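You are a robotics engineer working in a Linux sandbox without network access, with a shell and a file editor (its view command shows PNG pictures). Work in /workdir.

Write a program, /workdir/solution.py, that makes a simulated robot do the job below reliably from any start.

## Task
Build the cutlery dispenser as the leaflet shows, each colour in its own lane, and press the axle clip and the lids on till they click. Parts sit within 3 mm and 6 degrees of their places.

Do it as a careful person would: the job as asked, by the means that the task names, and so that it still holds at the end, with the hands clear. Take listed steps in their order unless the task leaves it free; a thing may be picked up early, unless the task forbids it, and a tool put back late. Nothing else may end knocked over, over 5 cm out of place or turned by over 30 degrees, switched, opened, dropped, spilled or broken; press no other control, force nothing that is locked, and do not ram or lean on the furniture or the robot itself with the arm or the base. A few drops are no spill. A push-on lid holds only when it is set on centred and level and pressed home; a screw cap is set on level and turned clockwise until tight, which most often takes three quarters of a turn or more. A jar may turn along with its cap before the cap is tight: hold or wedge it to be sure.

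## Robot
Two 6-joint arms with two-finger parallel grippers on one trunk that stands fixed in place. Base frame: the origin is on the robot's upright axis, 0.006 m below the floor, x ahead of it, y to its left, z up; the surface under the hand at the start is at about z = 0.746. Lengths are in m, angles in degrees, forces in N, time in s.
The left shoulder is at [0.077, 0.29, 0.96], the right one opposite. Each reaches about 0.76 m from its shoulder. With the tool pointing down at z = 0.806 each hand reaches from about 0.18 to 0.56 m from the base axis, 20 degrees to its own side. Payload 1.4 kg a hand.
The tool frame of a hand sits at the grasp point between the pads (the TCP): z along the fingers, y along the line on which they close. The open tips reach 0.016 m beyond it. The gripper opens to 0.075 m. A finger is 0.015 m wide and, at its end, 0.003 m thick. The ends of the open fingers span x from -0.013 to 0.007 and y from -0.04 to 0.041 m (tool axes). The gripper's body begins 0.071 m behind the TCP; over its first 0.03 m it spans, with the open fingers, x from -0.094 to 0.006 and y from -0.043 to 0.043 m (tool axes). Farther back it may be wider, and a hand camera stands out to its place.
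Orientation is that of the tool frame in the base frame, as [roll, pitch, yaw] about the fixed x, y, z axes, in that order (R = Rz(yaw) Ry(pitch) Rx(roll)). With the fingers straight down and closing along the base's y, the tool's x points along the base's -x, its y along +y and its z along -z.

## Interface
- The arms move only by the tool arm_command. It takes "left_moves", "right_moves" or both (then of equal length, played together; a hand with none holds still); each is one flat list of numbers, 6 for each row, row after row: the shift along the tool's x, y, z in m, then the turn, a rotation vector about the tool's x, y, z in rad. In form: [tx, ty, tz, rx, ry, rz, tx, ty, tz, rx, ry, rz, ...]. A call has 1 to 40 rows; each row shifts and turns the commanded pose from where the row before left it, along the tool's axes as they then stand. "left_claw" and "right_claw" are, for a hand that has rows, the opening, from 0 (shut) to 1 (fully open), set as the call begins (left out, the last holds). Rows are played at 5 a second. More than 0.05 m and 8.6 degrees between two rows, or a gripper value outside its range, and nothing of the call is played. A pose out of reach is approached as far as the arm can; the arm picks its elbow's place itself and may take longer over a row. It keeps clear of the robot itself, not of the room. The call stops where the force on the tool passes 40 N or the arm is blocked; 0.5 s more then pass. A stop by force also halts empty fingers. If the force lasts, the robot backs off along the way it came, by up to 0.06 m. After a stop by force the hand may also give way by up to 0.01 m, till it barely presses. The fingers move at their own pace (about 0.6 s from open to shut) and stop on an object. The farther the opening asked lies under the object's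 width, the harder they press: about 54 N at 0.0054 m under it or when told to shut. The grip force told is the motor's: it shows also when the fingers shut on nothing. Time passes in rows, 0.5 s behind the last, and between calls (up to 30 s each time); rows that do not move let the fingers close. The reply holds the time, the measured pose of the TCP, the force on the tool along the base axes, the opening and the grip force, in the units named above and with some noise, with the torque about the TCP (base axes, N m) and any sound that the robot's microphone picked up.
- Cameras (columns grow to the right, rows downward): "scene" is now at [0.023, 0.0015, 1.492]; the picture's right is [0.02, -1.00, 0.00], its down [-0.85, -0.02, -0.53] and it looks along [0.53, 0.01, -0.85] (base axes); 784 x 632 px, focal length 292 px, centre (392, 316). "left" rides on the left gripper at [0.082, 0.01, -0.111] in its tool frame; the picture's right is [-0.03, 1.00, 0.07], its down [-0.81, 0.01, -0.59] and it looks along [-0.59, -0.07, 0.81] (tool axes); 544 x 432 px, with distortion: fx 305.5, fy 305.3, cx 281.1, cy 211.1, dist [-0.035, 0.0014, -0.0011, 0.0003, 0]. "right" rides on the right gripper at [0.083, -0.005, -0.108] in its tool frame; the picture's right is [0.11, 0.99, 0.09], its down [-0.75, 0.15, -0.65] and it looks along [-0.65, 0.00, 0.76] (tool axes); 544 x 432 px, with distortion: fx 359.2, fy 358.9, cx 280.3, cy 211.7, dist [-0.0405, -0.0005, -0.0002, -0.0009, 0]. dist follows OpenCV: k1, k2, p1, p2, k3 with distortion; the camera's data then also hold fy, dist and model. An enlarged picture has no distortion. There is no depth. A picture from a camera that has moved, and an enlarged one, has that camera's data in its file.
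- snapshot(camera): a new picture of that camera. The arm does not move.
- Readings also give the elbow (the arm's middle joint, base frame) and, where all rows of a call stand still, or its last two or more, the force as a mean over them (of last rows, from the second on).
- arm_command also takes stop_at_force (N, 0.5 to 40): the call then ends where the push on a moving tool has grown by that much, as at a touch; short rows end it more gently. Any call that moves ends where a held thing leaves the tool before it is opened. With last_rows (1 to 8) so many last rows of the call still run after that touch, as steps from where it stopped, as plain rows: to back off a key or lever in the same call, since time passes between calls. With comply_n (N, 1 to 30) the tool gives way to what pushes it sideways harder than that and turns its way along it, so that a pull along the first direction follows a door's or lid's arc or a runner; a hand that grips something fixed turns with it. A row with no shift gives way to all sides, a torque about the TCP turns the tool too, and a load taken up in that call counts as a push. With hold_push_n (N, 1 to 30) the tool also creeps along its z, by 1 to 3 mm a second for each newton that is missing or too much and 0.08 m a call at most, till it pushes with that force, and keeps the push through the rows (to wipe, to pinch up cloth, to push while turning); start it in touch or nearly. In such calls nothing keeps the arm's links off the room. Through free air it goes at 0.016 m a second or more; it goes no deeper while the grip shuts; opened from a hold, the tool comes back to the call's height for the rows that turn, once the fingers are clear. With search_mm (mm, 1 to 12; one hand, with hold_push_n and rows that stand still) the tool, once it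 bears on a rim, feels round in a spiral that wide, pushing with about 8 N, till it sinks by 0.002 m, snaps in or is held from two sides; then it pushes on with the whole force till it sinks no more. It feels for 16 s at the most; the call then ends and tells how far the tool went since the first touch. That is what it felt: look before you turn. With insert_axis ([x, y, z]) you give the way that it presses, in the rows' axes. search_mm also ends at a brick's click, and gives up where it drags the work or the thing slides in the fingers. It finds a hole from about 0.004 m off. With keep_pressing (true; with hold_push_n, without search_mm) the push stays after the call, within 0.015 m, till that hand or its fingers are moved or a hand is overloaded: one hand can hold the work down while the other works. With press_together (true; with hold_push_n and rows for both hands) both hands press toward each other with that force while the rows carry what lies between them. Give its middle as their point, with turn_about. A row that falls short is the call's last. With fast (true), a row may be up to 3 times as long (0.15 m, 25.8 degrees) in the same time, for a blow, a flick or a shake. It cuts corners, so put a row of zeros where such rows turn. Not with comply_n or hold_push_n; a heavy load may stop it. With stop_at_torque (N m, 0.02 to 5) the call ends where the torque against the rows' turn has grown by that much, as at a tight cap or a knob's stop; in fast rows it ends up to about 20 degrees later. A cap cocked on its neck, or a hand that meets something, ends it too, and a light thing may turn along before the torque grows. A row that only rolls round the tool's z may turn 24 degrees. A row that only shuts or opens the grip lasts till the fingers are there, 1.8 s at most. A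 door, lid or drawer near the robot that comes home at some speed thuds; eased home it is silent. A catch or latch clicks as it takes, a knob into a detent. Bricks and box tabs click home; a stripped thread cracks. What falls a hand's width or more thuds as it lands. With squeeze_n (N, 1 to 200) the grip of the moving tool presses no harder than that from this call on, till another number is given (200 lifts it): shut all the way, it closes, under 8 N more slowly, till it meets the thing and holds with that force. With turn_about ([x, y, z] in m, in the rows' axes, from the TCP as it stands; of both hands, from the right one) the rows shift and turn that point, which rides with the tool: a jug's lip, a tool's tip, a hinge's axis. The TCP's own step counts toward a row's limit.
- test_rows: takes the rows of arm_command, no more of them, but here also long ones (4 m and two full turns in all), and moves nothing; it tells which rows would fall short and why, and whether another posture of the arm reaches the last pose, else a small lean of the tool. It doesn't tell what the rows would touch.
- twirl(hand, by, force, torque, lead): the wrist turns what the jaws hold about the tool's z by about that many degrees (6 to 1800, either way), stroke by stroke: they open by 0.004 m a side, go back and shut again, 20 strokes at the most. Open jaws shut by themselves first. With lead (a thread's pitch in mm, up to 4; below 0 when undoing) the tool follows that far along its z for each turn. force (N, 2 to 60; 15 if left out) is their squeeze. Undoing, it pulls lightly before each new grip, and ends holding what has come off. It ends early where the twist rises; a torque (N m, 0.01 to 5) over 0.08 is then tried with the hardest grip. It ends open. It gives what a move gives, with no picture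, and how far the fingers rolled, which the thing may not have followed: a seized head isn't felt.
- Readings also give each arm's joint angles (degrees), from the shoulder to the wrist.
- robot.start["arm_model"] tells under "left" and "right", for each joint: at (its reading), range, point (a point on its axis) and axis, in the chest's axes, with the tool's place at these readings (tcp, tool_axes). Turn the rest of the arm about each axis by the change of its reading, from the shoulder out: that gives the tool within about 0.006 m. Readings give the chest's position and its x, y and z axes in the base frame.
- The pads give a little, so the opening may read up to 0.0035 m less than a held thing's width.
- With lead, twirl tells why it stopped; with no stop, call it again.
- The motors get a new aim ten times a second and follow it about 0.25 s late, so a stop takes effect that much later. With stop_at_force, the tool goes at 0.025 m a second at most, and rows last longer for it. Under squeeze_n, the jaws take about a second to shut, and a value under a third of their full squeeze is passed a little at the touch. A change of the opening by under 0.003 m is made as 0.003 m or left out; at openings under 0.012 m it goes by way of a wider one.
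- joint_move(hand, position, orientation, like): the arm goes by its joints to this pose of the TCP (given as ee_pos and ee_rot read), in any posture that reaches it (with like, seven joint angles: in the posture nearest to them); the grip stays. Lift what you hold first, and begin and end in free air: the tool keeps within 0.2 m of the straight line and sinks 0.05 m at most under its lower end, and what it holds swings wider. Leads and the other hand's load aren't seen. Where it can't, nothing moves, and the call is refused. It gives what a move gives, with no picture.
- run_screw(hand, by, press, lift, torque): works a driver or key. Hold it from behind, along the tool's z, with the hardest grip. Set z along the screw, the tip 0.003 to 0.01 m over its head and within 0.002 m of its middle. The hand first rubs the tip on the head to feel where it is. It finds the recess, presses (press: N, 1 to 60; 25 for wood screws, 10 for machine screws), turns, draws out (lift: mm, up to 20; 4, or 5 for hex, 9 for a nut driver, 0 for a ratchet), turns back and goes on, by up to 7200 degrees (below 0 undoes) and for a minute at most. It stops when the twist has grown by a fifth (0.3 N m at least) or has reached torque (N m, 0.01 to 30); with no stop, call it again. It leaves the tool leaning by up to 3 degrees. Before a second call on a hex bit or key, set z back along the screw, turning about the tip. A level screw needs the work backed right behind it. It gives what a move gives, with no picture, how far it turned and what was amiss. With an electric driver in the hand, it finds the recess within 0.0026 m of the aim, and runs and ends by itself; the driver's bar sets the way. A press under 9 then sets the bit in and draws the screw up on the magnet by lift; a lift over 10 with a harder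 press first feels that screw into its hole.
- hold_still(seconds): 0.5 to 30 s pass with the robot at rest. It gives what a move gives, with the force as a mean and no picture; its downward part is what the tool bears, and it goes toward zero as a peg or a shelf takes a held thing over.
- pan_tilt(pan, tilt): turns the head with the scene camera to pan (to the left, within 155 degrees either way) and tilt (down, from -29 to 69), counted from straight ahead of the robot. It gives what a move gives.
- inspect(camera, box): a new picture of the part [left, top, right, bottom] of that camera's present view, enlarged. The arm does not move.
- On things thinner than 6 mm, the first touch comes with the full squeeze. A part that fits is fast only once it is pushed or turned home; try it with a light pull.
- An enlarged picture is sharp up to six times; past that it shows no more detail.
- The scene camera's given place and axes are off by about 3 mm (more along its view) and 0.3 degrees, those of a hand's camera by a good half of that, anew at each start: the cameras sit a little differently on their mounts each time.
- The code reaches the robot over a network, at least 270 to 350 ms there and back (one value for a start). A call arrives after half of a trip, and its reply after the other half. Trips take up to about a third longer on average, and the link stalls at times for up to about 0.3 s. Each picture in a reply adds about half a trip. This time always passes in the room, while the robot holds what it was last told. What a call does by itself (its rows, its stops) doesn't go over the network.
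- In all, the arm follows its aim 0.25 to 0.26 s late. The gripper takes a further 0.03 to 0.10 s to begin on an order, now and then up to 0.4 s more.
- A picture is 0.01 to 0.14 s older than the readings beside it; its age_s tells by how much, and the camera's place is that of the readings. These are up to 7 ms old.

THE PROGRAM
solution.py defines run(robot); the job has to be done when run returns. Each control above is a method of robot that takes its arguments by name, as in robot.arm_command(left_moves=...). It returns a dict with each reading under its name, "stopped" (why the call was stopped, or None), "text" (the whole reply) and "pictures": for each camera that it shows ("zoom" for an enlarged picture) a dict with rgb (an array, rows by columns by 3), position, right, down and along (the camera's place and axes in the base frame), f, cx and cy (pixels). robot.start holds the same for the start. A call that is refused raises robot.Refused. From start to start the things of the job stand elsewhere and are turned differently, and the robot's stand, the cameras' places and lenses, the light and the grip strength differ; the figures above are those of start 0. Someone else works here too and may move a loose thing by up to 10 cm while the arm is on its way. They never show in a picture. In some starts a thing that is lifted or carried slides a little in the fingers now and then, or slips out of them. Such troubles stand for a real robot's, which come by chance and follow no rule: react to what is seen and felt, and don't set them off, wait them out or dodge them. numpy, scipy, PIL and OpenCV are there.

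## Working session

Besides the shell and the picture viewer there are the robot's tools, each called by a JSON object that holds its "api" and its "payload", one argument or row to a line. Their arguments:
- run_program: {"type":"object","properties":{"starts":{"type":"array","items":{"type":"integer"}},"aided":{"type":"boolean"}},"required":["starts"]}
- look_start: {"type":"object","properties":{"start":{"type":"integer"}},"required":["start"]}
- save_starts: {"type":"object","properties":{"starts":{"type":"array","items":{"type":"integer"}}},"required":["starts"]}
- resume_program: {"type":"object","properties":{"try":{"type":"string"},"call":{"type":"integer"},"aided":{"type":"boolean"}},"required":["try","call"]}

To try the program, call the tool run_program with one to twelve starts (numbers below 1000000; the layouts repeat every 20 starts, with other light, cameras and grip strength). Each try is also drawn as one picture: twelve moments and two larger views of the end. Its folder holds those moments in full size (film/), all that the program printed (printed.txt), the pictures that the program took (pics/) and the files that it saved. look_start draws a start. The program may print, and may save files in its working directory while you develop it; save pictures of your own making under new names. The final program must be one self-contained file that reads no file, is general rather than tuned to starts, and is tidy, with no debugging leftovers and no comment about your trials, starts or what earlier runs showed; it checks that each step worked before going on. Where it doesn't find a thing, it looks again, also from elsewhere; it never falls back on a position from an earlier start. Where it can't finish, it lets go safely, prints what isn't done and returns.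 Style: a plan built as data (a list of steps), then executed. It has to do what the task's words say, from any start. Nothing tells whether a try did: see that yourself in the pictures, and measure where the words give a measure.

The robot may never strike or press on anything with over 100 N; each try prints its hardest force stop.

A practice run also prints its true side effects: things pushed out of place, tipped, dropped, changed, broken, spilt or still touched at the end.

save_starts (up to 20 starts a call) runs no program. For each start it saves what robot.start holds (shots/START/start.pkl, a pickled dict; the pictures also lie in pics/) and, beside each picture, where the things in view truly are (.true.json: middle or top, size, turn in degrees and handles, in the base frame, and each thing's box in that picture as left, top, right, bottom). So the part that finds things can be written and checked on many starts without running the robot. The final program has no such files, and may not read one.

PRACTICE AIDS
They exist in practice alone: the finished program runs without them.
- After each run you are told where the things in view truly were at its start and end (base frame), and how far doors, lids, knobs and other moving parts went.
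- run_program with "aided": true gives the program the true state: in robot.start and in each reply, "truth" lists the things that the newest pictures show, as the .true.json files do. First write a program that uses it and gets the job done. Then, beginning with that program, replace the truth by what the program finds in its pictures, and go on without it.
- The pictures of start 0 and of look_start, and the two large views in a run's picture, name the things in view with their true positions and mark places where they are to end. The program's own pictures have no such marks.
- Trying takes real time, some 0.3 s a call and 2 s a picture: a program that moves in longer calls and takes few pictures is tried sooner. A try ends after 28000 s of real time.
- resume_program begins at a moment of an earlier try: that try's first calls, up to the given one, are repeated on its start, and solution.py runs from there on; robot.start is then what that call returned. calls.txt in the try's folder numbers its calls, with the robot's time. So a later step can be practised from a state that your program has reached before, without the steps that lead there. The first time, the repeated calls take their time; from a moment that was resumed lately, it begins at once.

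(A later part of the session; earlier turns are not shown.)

View /workdir/tmp/a.png

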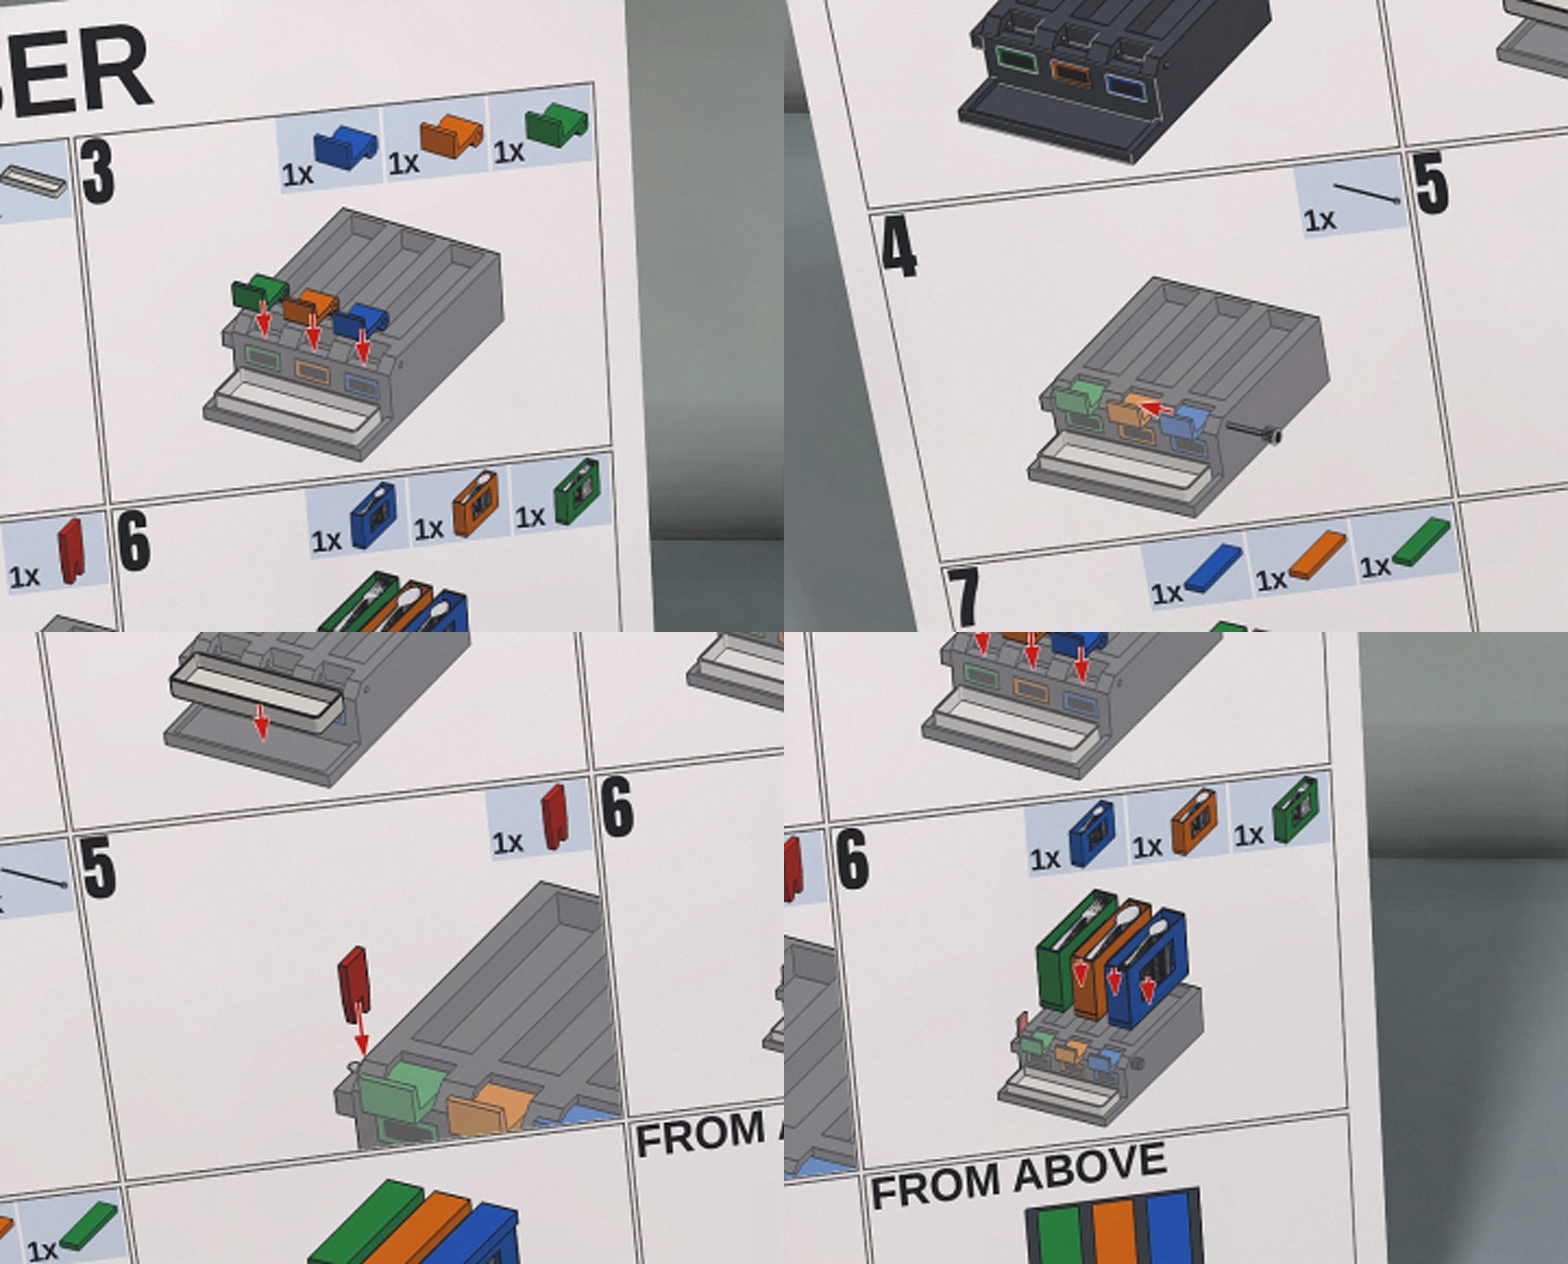

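View /workdir/tmp/b.png

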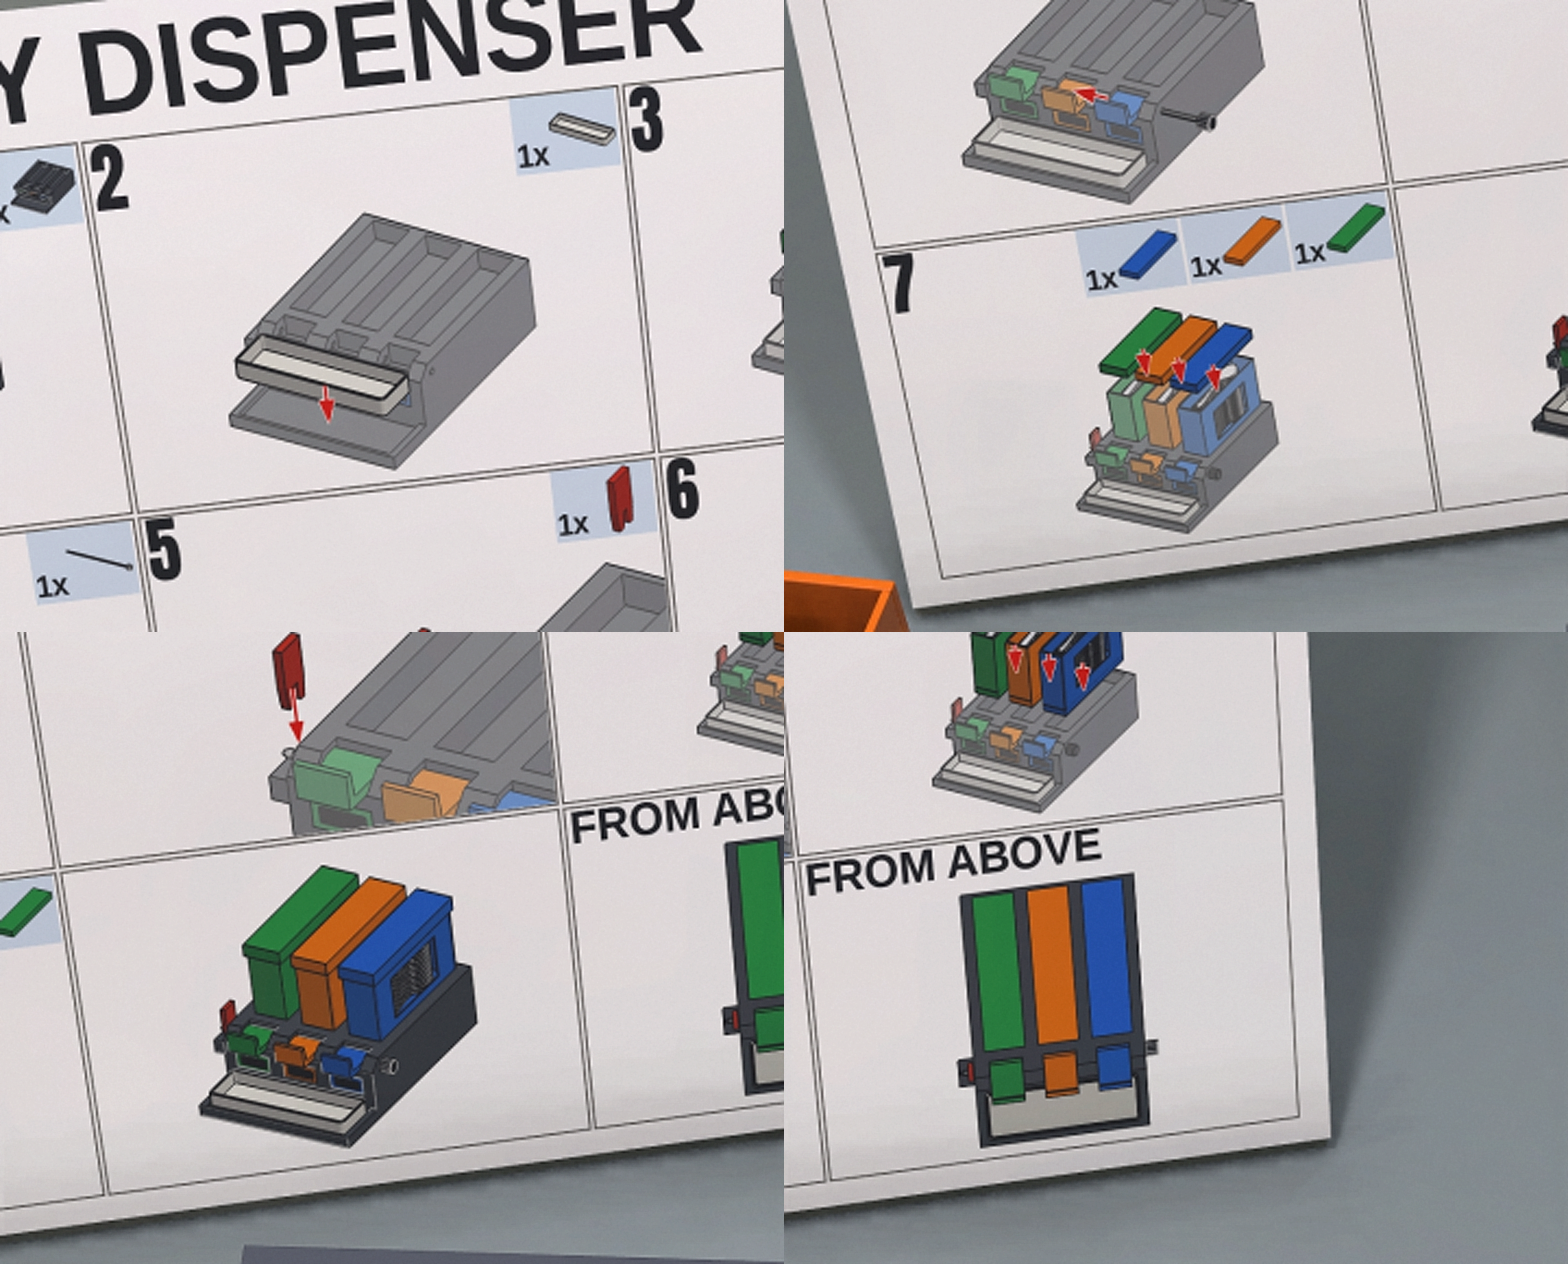

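```bash
cd /workdir; cat > solution.py <<'E'
import pickle, time, os, numpy as np
def run(robot):
    print(os.getcwd(), os.cpu_count(), [a for a in dir(robot) if not a.startswith('_')])
    def show(n,r,t):
        print(n,'%.2fs'%(time.time()-t),r['clock'],r['right_ee_pos'],r['right_ee_rot'],r['right_joint angles'],r['right_contact_force'],r['stopped'],list(r['pictures'].keys()))
    def mv(n,rows,**k):
        t=time.time(); r=robot.arm_command(right_moves=[float(x) for x in np.ravel(rows)],**k); show(n,r,t); return r
    r=mv('zero',[[0]*6]); print(r['text']); print(type(r['pictures']), r.keys())
    for i in range(2): mv('zero',[[0]*6])
    mv('down50',[[0,0,.025,0,0,0]]*2)
    for i in range(2): mv('zero',[[0]*6])
    for i in range(8): mv('up1',[[0,0,-.001,0,0,0]])
    for i in range(8): mv('y+1',[[0,0.001,0,0,0,0]])
    for i in range(8): mv('y-1',[[0,-0.001,0,0,0,0]])
    mv('fwd',[[-0.03,0.02,0,0,0,0]]*6)
    for i in range(2): mv('zero',[[0]*6]*5)
    for i in range(8): mv('x+1',[[0.001,0,0,0,0,0]])
    for i in range(8): mv('z+1',[[0,0,0.001,0,0,0]])
    for i in range(10): mv('z-1',[[0,0,-0.001,0,0,0]])
    for i in range(8): mv('rz',[[0,0,0,0,0,0.01]])
    t=time.time(); r=robot.test_rows(right_moves=[-0.4,0,0,0,0,0]); print(r, time.time()-t)
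    t=time.time(); r=robot.snapshot(camera='right'); print(r['text'], time.time()-t); a=r['pictures']['right']['rgb']; print(a.shape,time.time()-t)
    t=time.time(); r=robot.inspect(camera='right',box=[100,50,400,300]); print(r['text'], time.time()-t); a=r['pictures']['zoom']['rgb']; print(a.shape,time.time()-t)
    t=time.time(); r=robot.hold_still(seconds=1); print(r['text'], time.time()-t)
    t=time.time(); r=robot.joint_move(hand='right',position=[0.3,-0.4,1.0],orientation=[180,0,180]); print(r['text'], time.time()-t)
    for i in range(2): mv('zero',[[0]*6])
    t=time.time(); r=robot.pan_tilt(pan=10,tilt=55); print(r['text'], time.time()-t)
E
```

```text
(no output)
```

{"api": "run_program", "payload": {
  "starts": [3]
}}

```text
start 3: the program ran to its end; ended at 80 s after 75 calls; force stops 0; side effects: none; picture: runs/004_start3/film.png
truly, at the start (base frame, m): dispenser stand middle [0.54, -0.014, 0.788], turned -93.0 degrees; catch tray middle [0.371, -0.287, 0.767], turned 92.0 degrees; green lever middle [0.383, 0.203, 0.772], turned -115.0 degrees; green magazine middle [0.573, 0.356, 0.813], turned 78.0 degrees; orange lever middle [0.372, 0.271, 0.772], turned -106.0 degrees; orange magazine middle [0.57, 0.266, 0.813], turned 81.0 degrees; blue lever middle [0.382, 0.369, 0.772], turned -97.0 degrees; blue magazine middle [0.547, 0.184, 0.813], turned -86.0 degrees; lever axle middle [0.442, -0.315, 0.773], turned -178.0 degrees; green magazine lid middle [0.569, -0.401, 0.764], turned 83.0 degrees; orange magazine lid middle [0.575, -0.225, 0.764], turned 99.0 degrees; blue magazine lid middle [0.587, -0.313, 0.764], turned 94.0 degrees; axle clip middle [0.376, -0.43, 0.778], turned 92.0 degrees; magazine board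 middle [0.498, 0.268, 0.754], turned -95.0 degrees; axle board middle [0.51, -0.312, 0.761], turned -88.0 degrees
truly, at the end (base frame, m): dispenser stand middle [0.54, -0.014, 0.788], turned -93.0 degrees; catch tray middle [0.371, -0.287, 0.767], turned 92.0 degrees; green lever middle [0.383, 0.203, 0.772], turned -115.0 degrees; green magazine middle [0.573, 0.356, 0.813], turned 78.0 degrees; orange lever middle [0.372, 0.271, 0.772], turned -106.0 degrees; orange magazine middle [0.57, 0.266, 0.813], turned 81.0 degrees; blue lever middle [0.382, 0.369, 0.772], turned -97.0 degrees; blue magazine middle [0.547, 0.184, 0.813], turned -86.0 degrees; lever axle middle [0.442, -0.315, 0.773], turned -178.0 degrees; green magazine lid middle [0.569, -0.401, 0.764], turned 83.0 degrees; orange magazine lid middle [0.575, -0.225, 0.764], turned 99.0 degrees; blue magazine lid middle [0.587, -0.313, 0.764], turned 94.0 degrees; axle clip middle [0.376, -0.43, 0.778], turned 92.0 degrees; axle board middle [0.51, -0.312, 0.761], turned -88.0 degrees; magazine board middle [0.498, 0.268, 0.754], turned -95.0 degrees
0.9, 0.8]
left_mean force: [-0.07, -0.14, -0.04]
left_ft_torque: [0.04, 0.0, -0.01]
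left_gripper_width: 0.075
left_gripper_force: 0.0
left_joint angles: [-30.1, 5.3, 0.0, 96.6, 78.0, 90.4, -29.9]
left_elbow: [0.0979, 0.3221, 1.223]
right_ee_pos: [0.4282, -0.3554, 0.9413]
right_ee_rot: [-179.5, -0.6, 175.5]
right_contact_force: [1.5, 0.5, 0.8]
right_mean force: [1.21, 0.21, -0.57]
right_ft_torque: [0.0, -0.02, 0.03]
right_gripper_width: 0.075
right_gripper_force: 0.1
right_joint angles: [-7.9, 33.6, 0.0, 69.8, 77.1, 90.5, -3.4]
right_elbow: [0.2248, -0.3231, 1.1801]
chest position: [0.0001, -0.0, 0.96]
chest axes: [[1.0, 0.0, 0.0], [0.0, 1.0, 0.0], [0.0, 0.0, 1.0]]
head pan, tilt: [-0.4, 52.8] 0.914095401763916
clock: 76.5
left_ee_pos: [0.2724, 0.4499, 0.9911]
left_ee_rot: [179.6, -0.1, -179.8]
left_contact_force: [-0.1, -0.1, 0.3]
left_ft_torque: [0.0, 0.0, 0.01]
left_gripper_width: 0.075
left_gripper_force: 0.0
left_joint angles: [-30.1, 5.3, 0.0, 96.6, 78.0, 90.4, -29.9]
left_elbow: [0.0979, 0.3221, 1.223]
right_ee_pos: [0.3027, -0.4013, 1.0045]
right_ee_rot: [-179.1, 1.0, 178.1]
right_contact_force: [0.2, -0.2, 1.7]
right_ft_torque: [0.0, 0.0, -0.02]
right_gripper_width: 0.075
right_gripper_force: 0.1
right_joint angles: [-19.4, 6.2, 0.0, 92.3, 80.3, 90.6, -17.6]
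right_elbow: [0.106, -0.316, 1.2221]
chest position: [0.0001, -0.0, 0.96]
chest axes: [[1.0, 0.0, -0.0001], [0.0, 1.0, 0.0], [0.0001, 0.0, 1.0]]
head pan, tilt: [-0.4, 52.8] 0.6606149673461914
zero 0.48s 77.5 [0.3017, -0.4021, 1.0039] [-179.2, 0.7, 179.2] [-19.5, 6.2, 0.0, 92.5, 80.3, 90.5, -18.7] [1.9, -0.1, 1.5] None []
zero 0.46s 78.5 [0.3017, -0.4021, 1.0039] [-179.2, 0.7, 179.2] [-19.5, 6.2, 0.0, 92.5, 80.3, 90.5, -18.7] [-0.1, 0.3, 2.0] None []
clock: 80.0
left_ee_pos: [0.2723, 0.4499, 0.9911]
left_ee_rot: [179.6, -0.1, -179.8]
left_contact_force: [-0.1, -0.1, 0.1]
left_ft_torque: [-0.01, 0.0, -0.02]
left_gripper_width: 0.075
left_gripper_force: 0.1
left_joint angles: [-30.1, 5.3, 0.0, 96.6, 78.0, 90.4, -29.9]
left_elbow: [0.0979, 0.3221, 1.223]
right_ee_pos: [0.3017, -0.4021, 1.0039]
right_ee_rot: [-179.2, 0.7, 179.2]
right_contact_force: [1.4, -0.4, 1.9]
right_ft_torque: [-0.04, 0.0, -0.03]
right_gripper_width: 0.075
right_gripper_force: 0.0
right_joint angles: [-19.5, 6.2, 0.0, 92.5, 80.3, 90.5, -18.7]
right_elbow: [0.106, -0.316, 1.2221]
chest position: [0.0001, -0.0, 0.96]
chest axes: [[1.0, 0.0, 0.0], [0.0, 1.0, 0.0], [0.0, 0.0, 1.0]]
head pan, tilt: [10.0, 55.0] 0.7880406379699707
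```

```bash
cd /workdir; cat runs/004_start3/printed.txt | cut -c1-260 | sed 's/, /,/g'; ls runs/004_start3/pics
```

```text
/workdir/runs/004_start3 2 ['Refused','start']
zero 0.49s 0.9 [0.2554,-0.476,0.9892] [-179.0,0.2,179.3] [-36.1,4.8,0.0,97.5,77.0,90.7,-35.3] [-0.3,-0.7,0.0] None []
clock: 0.9
left_ee_pos: [0.2724,0.4499,0.9911]
left_ee_rot: [179.6,-0.1,-179.8]
left_contact_force: [0.2,0.2,-0.5]
left_mean force: [0.07,-0.07,0.36]
left_ft_torque: [0.02,0.01,-0.02]
left_gripper_width: 0.075
left_gripper_force: 0.1
left_joint angles: [-30.1,5.3,0.0,96.6,78.0,90.4,-29.9]
left_elbow: [0.0979,0.3221,1.223]
right_ee_pos: [0.2554,-0.476,0.9892]
right_ee_rot: [-179.0,0.2,179.3]
right_contact_force: [-0.3,-0.7,0.0]
right_mean force: [-0.28,0.18,0.03]
right_ft_torque: [-0.03,-0.04,0.01]
right_gripper_width: 0.075
right_gripper_force: 0.0
right_joint angles: [-36.1,4.8,0.0,97.5,77.0,90.7,-35.3]
right_elbow: [0.0938,-0.3249,1.223]
right joints allow a turn about the tool's z of: [160.0,-80.0]
chest position: [0.0001,-0.0,0.96]
chest axes: [[1.0,0.0,0.0],[0.0,1.0,0.0],[0.0,0.0,1.0]]
head pan,tilt: [-0.4,52.8]
<class 'dict'> dict_keys(['stopped','text','clock','left_ee_pos','left_ee_rot','left_contact_force','left_mean force','left_ft_torque','left_gripper_width','left_gripper_force','left_joint angles','left_elbow','right_ee_pos','right_ee_rot','right
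zero 0.46s 1.9 [0.2554,-0.476,0.9892] [-179.0,0.2,179.3] [-36.1,4.8,0.0,97.5,77.0,90.7,-35.3] [0.1,0.8,0.4] None []
zero 0.48s 3.0 [0.2554,-0.476,0.9892] [-179.0,0.2,179.3] [-36.1,4.8,0.0,97.5,77.0,90.7,-35.3] [-0.1,-0.1,1.0] None []
down50 0.59s 4.2 [0.2521,-0.4749,0.9463] [-179.3,-0.2,179.2] [-36.2,5.1,0.0,107.0,67.7,90.7,-35.5] [-0.4,0.1,1.0] None []
zero 0.48s 5.2 [0.2562,-0.4777,0.9453] [-178.6,0.8,179.3] [-36.2,5.1,0.0,107.0,66.4,90.7,-35.5] [0.0,-0.2,1.0] None []
zero 0.63s 6.3 [0.2563,-0.4778,0.9453] [-178.6,0.8,179.3] [-36.2,5.1,0.0,107.0,66.4,90.7,-35.5] [0.7,-0.3,0.8] None []
up1 0.75s 7.3 [0.2563,-0.4777,0.9453] [-178.6,0.8,179.3] [-36.2,5.1,0.0,107.0,66.4,90.7,-35.5] [0.0,-0.8,1.1] None []
up1 0.50s 8.3 [0.2563,-0.4776,0.9454] [-178.6,0.8,179.3] [-36.2,5.1,0.0,107.0,66.4,90.7,-35.5] [-0.6,0.6,0.8] None []
up1 0.53s 9.4 [0.2563,-0.4776,0.9454] [-178.6,0.8,179.3] [-36.2,5.1,0.0,107.0,66.4,90.7,-35.5] [-0.5,0.5,0.6] None []
up1 0.49s 10.4 [0.2563,-0.4775,0.9454] [-178.6,0.8,179.3] [-36.2,5.1,0.0,107.0,66.4,90.7,-35.5] [-1.0,0.7,0.3] None []
up1 0.77s 11.4 [0.2563,-0.4775,0.9455] [-178.6,0.8,179.3] [-36.2,5.1,0.0,107.0,66.4,90.7,-35.5] [-0.6,0.0,0.1] None []
up1 0.49s 12.4 [0.2561,-0.4773,0.9455] [-178.6,0.8,179.3] [-36.2,5.1,0.0,107.0,66.5,90.7,-35.5] [-1.5,0.5,-0.6] None []
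up1 0.49s 13.5 [0.2556,-0.4767,0.9456] [-178.8,0.6,179.3] [-36.2,5.1,0.0,107.0,66.7,90.7,-35.4] [-1.3,0.6,-0.9] None []
up1 0.51s 14.5 [0.2553,-0.4766,0.9456] [-178.8,0.5,179.3] [-36.2,5.1,0.0,107.0,66.8,90.7,-35.5] [-0.6,0.6,-1.0] None []
y+1 0.51s 15.6 [0.2555,-0.4763,0.9456] [-178.8,0.5,179.3] [-36.1,5.1,0.0,107.0,66.8,90.6,-35.4] [-1.1,0.4,-0.3] None []
y+1 0.75s 16.6 [0.2555,-0.4762,0.9457] [-178.8,0.6,179.4] [-36.1,5.1,0.0,107.0,66.8,90.6,-35.4] [-1.2,0.9,-0.7] None []
y+1 0.51s 17.6 [0.256,-0.4754,0.9457] [-178.8,0.6,179.5] [-35.9,5.1,0.0,107.0,66.8,90.6,-35.4] [0.4,0.2,0.2] None []
y+1 0.51s 18.7 [0.256,-0.4753,0.9457] [-178.8,0.6,179.5] [-35.9,5.1,0.0,107.0,66.8,90.6,-35.4] [-0.6,0.0,-0.4] None []
y+1 0.53s 19.7 [0.2566,-0.4739,0.9456] [-178.9,0.4,179.6] [-35.6,5.1,0.0,107.0,66.9,90.6,-35.2] [-0.3,-0.7,-0.2] None []
y+1 0.51s 20.7 [0.2569,-0.4736,0.9459] [-178.9,0.4,179.6] [-35.4,5.1,0.0,107.0,66.9,90.6,-35.1] [0.3,-1.2,0.4] None []
y+1 0.67s 21.7 [0.2569,-0.4735,0.9459] [-178.9,0.4,179.6] [-35.4,5.1,0.0,107.0,67.0,90.6,-35.0] [0.1,-1.0,-0.7] None []
y+1 0.52s 22.8 [0.2573,-0.4727,0.9458] [-178.9,0.4,179.6] [-35.3,5.1,0.0,107.0,66.9,90.6,-34.9] [0.4,-0.8,-0.2] None []
y-1 0.49s 23.8 [0.2573,-0.4727,0.9458] [-178.9,0.4,179.6] [-35.3,5.1,0.0,107.0,66.9,90.6,-34.9] [0.5,-2.0,0.1] None []
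y-1 0.50s 24.8 [0.2571,-0.4729,0.9458] [-178.9,0.4,179.6] [-35.3,5.1,0.0,107.0,66.9,90.6,-34.9] [0.7,-1.5,-0.5] None []
y-1 0.51s 25.9 [0.257,-0.4731,0.9458] [-178.9,0.4,179.5] [-35.4,5.1,0.0,107.0,67.0,90.6,-34.9] [0.3,0.0,-0.6] None []
y-1 0.68s 26.9 [0.2567,-0.4733,0.9458] [-178.9,0.4,179.4] [-35.5,5.1,0.0,107.0,67.0,90.6,-34.9] [-1.0,-0.5,-0.4] None []
y-1 0.50s 27.9 [0.2567,-0.4733,0.9458] [-178.9,0.4,179.4] [-35.5,5.1,0.0,107.0,67.0,90.6,-34.9] [-0.7,0.3,-0.9] None []
y-1 0.56s 28.9 [0.2565,-0.4736,0.9458] [-178.9,0.4,179.4] [-35.6,5.1,0.0,107.0,67.0,90.6,-34.9] [-0.4,1.1,-1.1] None []
y-1 0.48s 30.0 [0.2563,-0.4737,0.9458] [-178.9,0.4,179.4] [-35.6,5.1,0.0,107.0,67.0,90.6,-35.0] [0.0,0.5,-1.1] None []
y-1 0.52s 31.0 [0.2559,-0.4743,0.9458] [-178.9,0.4,179.2] [-35.7,5.1,0.0,107.0,67.0,90.6,-35.0] [-1.6,1.3,-1.2] None []
fwd 1.20s 33.1 [0.4402,-0.3576,0.9465] [-179.5,2.1,-179.3] [-7.6,33.8,0.0,68.0,76.1,90.2,-8.3] [-4.4,1.9,-1.5] None []
zero 0.82s 34.9 [0.4357,-0.3563,0.9482] [-179.5,1.1,179.9] [-7.5,33.8,0.0,67.7,77.4,90.3,-7.5] [-5.0,0.4,-1.3] None []
zero 0.81s 36.7 [0.4357,-0.3563,0.9482] [-179.5,1.1,179.9] [-7.5,33.8,0.0,67.7,77.4,90.3,-7.5] [-5.3,0.7,-1.8] None []
x+1 0.64s 37.8 [0.4357,-0.3563,0.9482] [-179.5,1.1,179.9] [-7.5,33.8,0.0,67.7,77.4,90.3,-7.5] [-5.3,0.9,-2.0] None []
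x+1 0.50s 38.8 [0.4356,-0.3567,0.9482] [-179.5,1.1,179.9] [-7.6,33.8,0.0,67.7,77.4,90.3,-7.5] [-4.3,0.8,-0.8] None []
x+1 0.52s 39.8 [0.4356,-0.3566,0.9483] [-179.5,1.1,179.9] [-7.6,33.7,0.0,67.8,77.3,90.3,-7.5] [-1.8,0.5,-0.4] None []
x+1 0.50s 40.9 [0.4356,-0.3566,0.9483] [-179.5,1.1,179.9] [-7.6,33.7,0.0,67.8,77.3,90.3,-7.5] [-0.1,0.4,1.3] None []
x+1 0.49s 41.9 [0.4355,-0.3568,0.9483] [-179.5,1.1,179.9] [-7.6,33.7,0.0,67.8,77.3,90.3,-7.5] [1.8,0.2,0.4] None []
x+1 0.66s 43.0 [0.4341,-0.3564,0.9471] [-179.6,0.8,179.9] [-7.6,33.7,0.0,68.2,77.3,90.3,-7.5] [2.5,0.2,1.6] None []
x+1 0.54s 44.0 [0.4319,-0.3563,0.9448] [-179.6,0.2,179.9] [-7.6,33.7,0.0,68.8,77.3,90.3,-7.5] [3.3,0.1,0.3] None []
x+1 0.48s 45.0 [0.4319,-0.3563,0.9448] [-179.6,0.2,179.9] [-7.6,33.7,0.0,68.8,77.3,90.3,-7.5] [2.8,-0.2,0.8] None []
z+1 0.51s 46.0 [0.4311,-0.3562,0.9444] [-179.7,0.1,179.9] [-7.6,33.7,0.0,69.0,77.2,90.3,-7.5] [3.5,-0.5,1.6] None []
z+1 0.49s 47.1 [0.4308,-0.356,0.9437] [-179.7,-0.1,179.9] [-7.6,33.7,0.0,69.1,77.2,90.3,-7.5] [3.1,-0.7,2.5] None []
z+1 0.70s 48.1 [0.43,-0.356,0.943] [-179.7,-0.2,179.9] [-7.6,33.7,0.0,69.3,77.2,90.3,-7.5] [3.2,-0.5,2.4] None []
z+1 0.52s 49.1 [0.4297,-0.3558,0.9408] [-179.7,-0.3,179.9] [-7.6,33.6,0.0,69.9,76.7,90.3,-7.5] [4.0,0.4,-0.1] None []
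z+1 0.49s 50.2 [0.4293,-0.3558,0.9392] [-179.7,-0.4,179.9] [-7.6,33.6,0.0,70.3,76.4,90.3,-7.5] [3.0,-0.7,1.4] None []
z+1 0.54s 51.2 [0.43,-0.3558,0.9388] [-179.7,-0.2,179.9] [-7.6,33.6,0.0,70.3,76.2,90.3,-7.5] [3.3,0.0,1.0] None []
z+1 0.50s 52.2 [0.4294,-0.3559,0.9371] [-179.7,-0.4,179.9] [-7.6,33.6,0.0,70.7,76.0,90.3,-7.5] [4.0,-0.2,1.8] None []
z+1 0.71s 53.3 [0.4286,-0.3559,0.9356] [-179.7,-0.5,179.9] [-7.6,33.6,0.0,71.1,75.7,90.3,-7.5] [2.9,-0.8,1.9] None []
z-1 0.54s 54.3 [0.4288,-0.3559,0.9355] [-179.7,-0.5,179.9] [-7.6,33.6,0.0,71.1,75.7,90.3,-7.5] [3.6,-0.4,0.7] None []
z-1 0.51s 55.4 [0.4288,-0.3559,0.9356] [-179.7,-0.5,179.9] [-7.6,33.6,0.0,71.1,75.7,90.3,-7.5] [3.0,-0.5,-0.2] None []
z-1 0.51s 56.4 [0.4287,-0.3559,0.9356] [-179.7,-0.5,179.9] [-7.6,33.6,0.0,71.1,75.7,90.3,-7.5] [1.5,0.6,0.5] None []
z-1 0.53s 57.5 [0.4286,-0.3559,0.9357] [-179.7,-0.5,179.9] [-7.6,33.6,0.0,71.1,75.7,90.3,-7.5] [0.8,0.1,-0.2] None []
z-1 0.69s 58.5 [0.4285,-0.3558,0.9357] [-179.7,-0.6,179.9] [-7.6,33.6,0.0,71.1,75.8,90.3,-7.5] [-0.2,0.1,-1.5] None []
z-1 0.53s 59.5 [0.428,-0.3556,0.9358] [-179.8,-0.7,179.9] [-7.6,33.6,0.0,71.1,75.9,90.3,-7.5] [-0.6,0.8,-1.9] None []
z-1 0.53s 60.6 [0.4274,-0.3557,0.936] [-179.8,-0.8,179.9] [-7.6,33.6,0.0,71.1,76.1,90.3,-7.5] [-1.5,1.0,-0.8] None []
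z-1 0.52s 61.6 [0.4277,-0.3557,0.9374] [-179.8,-0.8,179.9] [-7.6,33.6,0.0,70.7,76.4,90.3,-7.5] [-1.4,-0.6,-1.6] None []
z-1 0.51s 62.6 [0.4279,-0.3555,0.9391] [-179.8,-0.7,179.9] [-7.6,33.7,0.0,70.3,76.7,90.3,-7.5] [-2.0,0.6,-1.7] None []
z-1 0.65s 63.6 [0.4276,-0.3555,0.9391] [-179.8,-0.8,179.9] [-7.6,33.7,0.0,70.3,76.8,90.3,-7.5] [-1.2,0.4,-1.8] None []
rz 0.51s 64.7 [0.4282,-0.3556,0.941] [-179.8,-0.7,179.8] [-7.6,33.7,0.0,69.9,77.1,90.3,-7.4] [-1.7,0.6,-1.5] None []
rz 0.56s 65.8 [0.4281,-0.3556,0.9411] [-179.6,-0.7,179.1] [-7.6,33.7,0.0,69.9,77.1,90.5,-6.7] [-2.4,0.0,-1.0] None []
rz 0.54s 66.8 [0.428,-0.3559,0.9411] [-179.6,-0.7,178.6] [-7.7,33.6,0.0,69.9,77.1,90.5,-6.3] [0.0,-0.8,-0.6] None []
rz 0.53s 67.9 [0.4279,-0.3561,0.9411] [-179.6,-0.7,178.0] [-7.8,33.6,0.0,69.9,77.1,90.5,-5.7] [-0.3,0.4,-0.9] None []
rz 0.63s 68.9 [0.4279,-0.3563,0.941] [-179.6,-0.7,177.4] [-7.8,33.6,0.0,69.9,77.1,90.5,-5.3] [-0.5,0.1,-1.9] None []
rz 0.47s 70.0 [0.4281,-0.3559,0.9415] [-179.6,-0.7,176.8] [-7.8,33.7,0.0,69.8,77.2,90.5,-4.7] [-2.1,0.8,-2.9] None []
rz 0.50s 71.0 [0.4282,-0.3561,0.9415] [-179.5,-0.6,176.2] [-7.9,33.6,0.0,69.8,77.2,90.5,-4.1] [0.4,0.5,-1.4] None []
rz 0.48s 72.0 [0.4282,-0.3555,0.9414] [-179.5,-0.6,175.6] [-7.9,33.6,0.0,69.8,77.1,90.5,-3.5] [1.2,-0.5,-0.7] None []
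{'stopped': None,'text': 'right hand would fall short: row 1 (row 1: joint 4 at its end (1 is at the shoulder); short by 0.351 m and 0.0 degrees; no clear posture reaches the last pose from here)','right hand would fall short': 'row 1 (row 1: joint 4 at its 
taken 0.547802209854126
(432,544,3) 0.5478696823120117
1.69 times; it has an f,cx and cy of its own 0.5682988166809082
(435,544,3) 0.56838059425354
clock: 75.2
left_ee_pos: [0.2723,0.4499,0.9911]
left_ee_rot: [179.6,-0.1,-179.8]
left_contact_force: [-0.8,0.9,0.8]
left_mean force: [-0.07,-0.14,-0.04]
left_ft_torque: [0.04,0.0,-0.01]
left_gripper_width: 0.075
left_gripper_force: 0.0
left_joint angles: [-30.1,5.3,0.0,96.6,78.0,90.4,-29.9]
left_elbow: [0.0979,0.3221,1.223]
right_ee_pos: [0.4282,-0.3554,0.9413]
right_ee_rot: [-179.5,-0.6,175.5]
right_contact_force: [1.5,0.5,0.8]
right_mean force: [1.21,0.21,-0.57]
right_ft_torque: [0.0,-0.02,0.03]
right_gripper_width: 0.075
right_gripper_force: 0.1
right_joint angles: [-7.9,33.6,0.0,69.8,77.1,90.5,-3.4]
right_elbow: [0.2248,-0.3231,1.1801]
chest position: [0.0001,-0.0,0.96]
chest axes: [[1.0,0.0,0.0],[0.0,1.0,0.0],[0.0,0.0,1.0]]
head pan,tilt: [-0.4,52.8] 0.914095401763916
clock: 76.5
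left_ee_pos: [0.2724,0.4499,0.9911]
left_ee_rot: [179.6,-0.1,-179.8]
left_contact_force: [-0.1,-0.1,0.3]
left_ft_torque: [0.0,0.0,0.01]
left_gripper_width: 0.075
left_gripper_force: 0.0
left_joint angles: [-30.1,5.3,0.0,96.6,78.0,90.4,-29.9]
left_elbow: [0.0979,0.3221,1.223]
right_ee_pos: [0.3027,-0.4013,1.0045]
right_ee_rot: [-179.1,1.0,178.1]
right_contact_force: [0.2,-0.2,1.7]
right_ft_torque: [0.0,0.0,-0.02]
right_gripper_width: 0.075
right_gripper_force: 0.1
right_joint angles: [-19.4,6.2,0.0,92.3,80.3,90.6,-17.6]
right_elbow: [0.106,-0.316,1.2221]
chest position: [0.0001,-0.0,0.96]
chest axes: [[1.0,0.0,-0.0001],[0.0,1.0,0.0],[0.0001,0.0,1.0]]
head pan,tilt: [-0.4,52.8] 0.6606149673461914
zero 0.48s 77.5 [0.3017,-0.4021,1.0039] [-179.2,0.7,179.2] [-19.5,6.2,0.0,92.5,80.3,90.5,-18.7] [1.9,-0.1,1.5] None []
zero 0.46s 78.5 [0.3017,-0.4021,1.0039] [-179.2,0.7,179.2] [-19.5,6.2,0.0,92.5,80.3,90.5,-18.7] [-0.1,0.3,2.0] None []
clock: 80.0
left_ee_pos: [0.2723,0.4499,0.9911]
left_ee_rot: [179.6,-0.1,-179.8]
left_contact_force: [-0.1,-0.1,0.1]
left_ft_torque: [-0.01,0.0,-0.02]
left_gripper_width: 0.075
left_gripper_force: 0.1
left_joint angles: [-30.1,5.3,0.0,96.6,78.0,90.4,-29.9]
left_elbow: [0.0979,0.3221,1.223]
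right_ee_pos: [0.3017,-0.4021,1.0039]
right_ee_rot: [-179.2,0.7,179.2]
right_contact_force: [1.4,-0.4,1.9]
right_ft_torque: [-0.04,0.0,-0.03]
right_gripper_width: 0.075
right_gripper_force: 0.0
right_joint angles: [-19.5,6.2,0.0,92.5,80.3,90.5,-18.7]
right_elbow: [0.106,-0.316,1.2221]
chest position: [0.0001,-0.0,0.96]
chest axes: [[1.0,0.0,0.0],[0.0,1.0,0.0],[0.0,0.0,1.0]]
head pan,tilt: [10.0,55.0] 0.7880406379699707
000_left.json
000_left.png
000_right.json
000_right.png
000_scene.json
000_scene.png
082_right.json
082_right.png
083_zoom.json
083_zoom.png
```

```bash
mkdir -p /workdir/dev && cd /workdir && cat > dev/base.py <<'E'
import pickle, time, math
import numpy as np, cv2
from scipy.spatial.transform import Rotation
def rot(v): return cv2.Rodrigues(np.asarray(v,float))[0]
def rotvec(R): return Rotation.from_matrix(R).as_rotvec()
def pose(R=None,p=(0,0,0)):
    T=np.eye(4); T[:3,3]=p
    if R is not None: T[:3,:3]=R
    return T
def inv(T): return pose(T[:3,:3].T,-T[:3,:3].T@T[:3,3])
def rx(d): return rot([math.radians(d),0,0])
def ry(d): return rot([0,math.radians(d),0])
def rz(d): return rot([0,0,math.radians(d)])
def unit(v): v=np.asarray(v,float); return v/np.linalg.norm(v)
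DOWN=np.diag([-1.,1,-1])
def tool(p,yaw=0,tilt=0,side=0): return pose(rz(yaw)@rx(side)@ry(-tilt)@DOWN,p)
class Chain:
    def __init__(s,start,side):
        m=start['arm_model'][side]
        s.idx=[i for i,a in enumerate(m['axis']) if np.linalg.norm(a)>.5]
        c=np.array(start['chest position'])
        s.q0=np.radians(m['at'])[s.idx]; s.lim=np.radians(m['range'])[s.idx]
        s.pt=np.array(m['point'])[s.idx]+c; s.ax=np.array([unit(m['axis'][i]) for i in s.idx])
        u,_,v=np.linalg.svd(np.array(m['tool_axes']).T)
        s.T0=pose(u@v,np.array(m['tcp'])+c)
    def fk(s,q,jac=False):
        R=np.eye(3); t=np.zeros(3); A=[];P=[]
        for a,p,d in zip(s.ax,s.pt,q-s.q0):
            A.append(R@a);P.append(R@p+t)
            r=rot(a*d); t=t+R@(p-r@p); R=R@r
        T=pose(R,t)@s.T0
        if not jac: return T
        A=np.array(A);P=np.array(P)
        return T,np.vstack([np.cross(A,T[:3,3]-P).T,A.T]),P
    def ik(s,T,q,n=40):
        q=q.copy()
        for _ in range(n):
            C,J,_=s.fk(q,True)
            e=np.r_[T[:3,3]-C[:3,3],.2*rotvec(T[:3,:3]@C[:3,:3].T)]
            if np.linalg.norm(e)<1e-6: break
            J[3:]*=.2
            d=np.linalg.solve(J.T@J+1e-5*np.eye(6),J.T@e)
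            q=q+d*min(1,.4/np.abs(d).max())
            q=np.clip(q,s.lim[:,0],s.lim[:,1]); q[2]=max(q[2],math.radians(20))
        return q,np.linalg.norm(e)
def read_pose(r,side): return pose(Rotation.from_euler('xyz',r[side+'_ee_rot'],degrees=True).as_matrix(),r[side+'_ee_pos'])
class Arm:
    def __init__(s,robot,side):
        s.robot=robot;s.side=side;s.ch=Chain(robot.start,side); s.upd(robot.start); s.qc=s.q.copy(); s.C=s.ch.fk(s.qc)
    def upd(s,r):
        s.r=r; s.T=read_pose(r,s.side); s.qr=np.radians(r[s.side+'_joint angles'])[s.ch.idx]
        s.q,_=s.ch.ik(s.T,s.qr)
    def play(s,Ts,claw=None,**k):
        for i in range(0,len(Ts),40):
            rows=[]
            for T in Ts[i:i+40]:
                D=inv(s.C)@T; rows+=list(D[:3,3])+list(rotvec(D[:3,:3])); s.C=T
            a={s.side+'_moves':[float(x) for x in rows]}
            if claw is not None:a[s.side+'_claw']=claw
            r=s.robot.arm_command(**a,**k); s.upd(r)
            if r['stopped']: print('STOP',r['stopped']); break
        s.qc,_=s.ch.ik(s.C,s.q)
        return r
    def jmove(s,T,hold=2,**k):
        q,e=s.ch.ik(T,s.qc)
        if e>1e-3: print('unreach',e,np.degrees(q).round())
        n=int(max(np.abs(q-s.qc).sum()/.14,np.linalg.norm(T[:3,3]-s.C[:3,3])/.03))+1
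        return s.play([s.ch.fk(s.qc+(q-s.qc)*min(1,(i+1)/n)) for i in range(n+hold)],**k)
    def line(s,T,step=.02,hold=0,**k):
        v=rotvec(s.C[:3,:3].T@T[:3,:3]); d=T[:3,3]-s.C[:3,3]
        n=int(max(np.linalg.norm(v)/(step*4),np.linalg.norm(d)/step))+1
        return s.play([pose(s.C[:3,:3]@rot(v*u),s.C[:3,3]+d*u) for u in np.minimum(1,np.arange(1,n+1+hold)/n)],**k)
def cam_pose(p): 
    u,_,v=np.linalg.svd(np.array([p['right'],p['down'],p['along']]).T); return pose(u@v,p['position'])
E
cat > dev/e1.py <<'E'
def run(robot):
    A={s:Arm(robot,s) for s in ('left','right')}
    X={s:inv(A[s].T)@cam_pose(robot.start['pictures'][s]) for s in A}
    out={}
    def look(name,s,target,yaw,tilt,dist,half=70,row=85):
        a=A[s]; p=robot.start['pictures'][s]
        d=X[s]@np.r_[unit([0,(row-p['cy'])/p['f'],1])*dist,1]
        T=tool((0,0,0),yaw,tilt); T[:3,3]=np.array(target)-T[:3,:3]@d[:3]
        U=T.copy(); U[2,3]=max(T[2,3],.96)
        V=a.C.copy(); V[2,3]=max(V[2,3],.96)
        a.line(V); a.jmove(U,hold=0); r=a.jmove(T,hold=4)
        print(name,T[:3,3].round(3),r[s+'_ee_pos'],(a.ch.fk(a.qr)[:3,3]-a.T[:3,3]).round(4))
        f=robot.snapshot(camera=s)['pictures'][s]
        z=robot.inspect(camera=s,box=[p['cx']-half*1.26,max(0,row-half),p['cx']+half*1.26,max(0,row-half)+2*half])['pictures']['zoom']
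        out[name]=dict(r=r,full=f,zoom=z)
        cv2.imwrite(name+'.png',np.hstack([f['rgb'],cv2.resize(z['rgb'],(544,432))])[...,::-1])
    look('lever','left',(.372,.271,.77),0,15,.16)
    look('lever2','left',(.382,.369,.77),-95,25,.13,row=130)
    look('slot','left',(.47,.05,.81),-60,25,.13,row=130)
    look('ledge','left',(.47,.10,.81),-85,40,.13,row=110)
    A['left'].jmove(tool((.3,.3,1.0)))
    A['left'].jmove(tool((.27,.45,1.0)))
    look('clip','right',(.376,-.43,.775),70,35,.13,row=110)
    look('knob','right',(.442,-.43,.775),0,25,.15,row=110)
    look('tip','right',(.438,-.195,.775),0,25,.12,row=130,half=45)
    look('lid','right',(.48,-.24,.765),20,35,.14,row=120)
    look('hole','right',(.465,-.125,.81),85,45,.13,row=110)
    look('slot2','right',(.465,-.08,.81),50,35,.13,row=110)
    look('front','right',(.42,-.125,.775),85,35,.16,row=85,half=85)
    pickle.dump(out,open('z.pkl','wb'))
E
cat dev/base.py dev/e1.py > solution.py
```

```text
(no output)
```

{"api": "run_program", "payload": {
  "starts": [3]
}}

```text
start 3: the program ran to its end; ended at 124 s after 57 calls; force stops 0; side effects: none; picture: runs/005_start3/film.png
truly, at the start (base frame, m): dispenser stand middle [0.54, -0.014, 0.788], turned -93.0 degrees; catch tray middle [0.371, -0.287, 0.767], turned 92.0 degrees; green lever middle [0.383, 0.203, 0.772], turned -115.0 degrees; green magazine middle [0.573, 0.356, 0.813], turned 78.0 degrees; orange lever middle [0.372, 0.271, 0.772], turned -106.0 degrees; orange magazine middle [0.57, 0.266, 0.813], turned 81.0 degrees; blue lever middle [0.382, 0.369, 0.772], turned -97.0 degrees; blue magazine middle [0.547, 0.184, 0.813], turned -86.0 degrees; lever axle middle [0.442, -0.315, 0.773], turned -178.0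 degrees; green magazine lid middle [0.569, -0.401, 0.764], turned 83.0 degrees; orange magazine lid middle [0.575, -0.225, 0.764], turned 99.0 degrees; blue magazine lid middle [0.587, -0.313, 0.764], turned 94.0 degrees; axle clip middle [0.376, -0.43, 0.778], turned 92.0 degrees; magazine board middle [0.498, 0.268, 0.754], turned -95.0 degrees; axle board middle [0.51, -0.312, 0.761], turned -88.0 degrees
truly, at the end (base frame, m): dispenser stand middle [0.54, -0.014, 0.788], turned -93.0 degrees; catch tray middle [0.371, -0.287, 0.767], turned 92.0 degrees; green lever middle [0.383, 0.203, 0.772], turned -115.0 degrees; green magazine middle [0.573, 0.356, 0.813], turned 78.0 degrees; orange lever middle [0.372, 0.271, 0.772], turned -106.0 degrees; orange magazine middle [0.57, 0.266, 0.813], turned 81.0 degrees; blue lever middle [0.382, 0.369, 0.772], turned -97.0 degrees; blue magazine middle [0.547, 0.184, 0.813], turned -86.0 degrees; lever axle middle [0.442, -0.315, 0.773], turned -178.0 degrees; green magazine lid middle [0.569, -0.401, 0.764], turned 83.0 degrees; orange magazine lid middle [0.575, -0.225, 0.764], turned 99.0 degrees; blue magazine lid middle [0.587, -0.313, 0.764], turned 94.0 degrees; axle clip middle [0.376, -0.43, 0.778], turned 92.0 degrees; axle board middle [0.51, -0.312, 0.761], turned -88.0 degrees; magazine board middle [0.498, 0.268, 0.754], turned -95.0 degrees
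lever [0.407 0.279 0.829] [0.4079, 0.2792, 0.8364] [0.0003 0.0002 0.0002]
lever2 [0.387 0.34  0.799] [0.3904, 0.3401, 0.8054] [0.0001 0.0005 0.0002]
slot [0.491 0.029 0.839] [0.4935, 0.0289, 0.8513] [-0.0001  0.0004 -0.    ]
ledge [0.479 0.076 0.852] [0.48, 0.0744, 0.8622] [-0.0005  0.0001 -0.0007]
clip [ 0.383 -0.405  0.808] [0.3835, -0.4094, 0.8129] [0.     0.0001 0.0001]
knob [ 0.46  -0.429  0.817] [0.4629, -0.4308, 0.8258] [-0.0003 -0.0003  0.0002]
tip [ 0.472 -0.192  0.791] [0.4737, -0.1897, 0.8005] [-0.     -0.0002  0.    ]
lid [ 0.495 -0.233  0.801] [0.4967, -0.2325, 0.8094] [-0.0003 -0.0005 -0.0002]
hole [ 0.465 -0.105  0.847] [0.4669, -0.1061, 0.8536] [0.0005 0.0001 0.0007]
slot2 [ 0.48  -0.058  0.843] [0.4802, -0.0581, 0.8513] [ 0.0005 -0.0001  0.0004]
front [ 0.42  -0.116  0.834] [0.42, -0.1158, 0.8421] [ 0.     -0.0001 -0.0001]
```

```bash
cd /workdir; cat > dev/mont.py <<'E'
import sys,cv2,numpy as np
def mont(out,files,cols=2,gamma=.7,w=None):
    I=[cv2.imread(f) if isinstance(f,str) else f for f in files]
    h0,w0=I[0].shape[:2]
    if w: h0=int(h0*w/w0); w0=w
    I=[cv2.resize(i,(w0,h0),interpolation=cv2.INTER_AREA) for i in I]
    while len(I)%cols: I.append(I[0]*0)
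    M=np.vstack([np.hstack(I[i:i+cols]) for i in range(0,len(I),cols)])
    cv2.imwrite(out,(255*(M/255.)**gamma).astype('uint8'))
if __name__=='__main__':
    mont(sys.argv[1],sys.argv[4:],int(sys.argv[2]),w=int(sys.argv[3]) or None)
E
cd runs/005_start3; python3 ../../dev/mont.py ../../tmp/a.png 1 0 lever.png lever2.png slot.png ledge.png;  python3 ../../dev/mont.py ../../tmp/b.png 1 0 clip.png knob.png tip.png lid.png; python3 ../../dev/mont.py ../../tmp/c.png 1 0 hole.png slot2.png front.png
```

```text
(no output)
```

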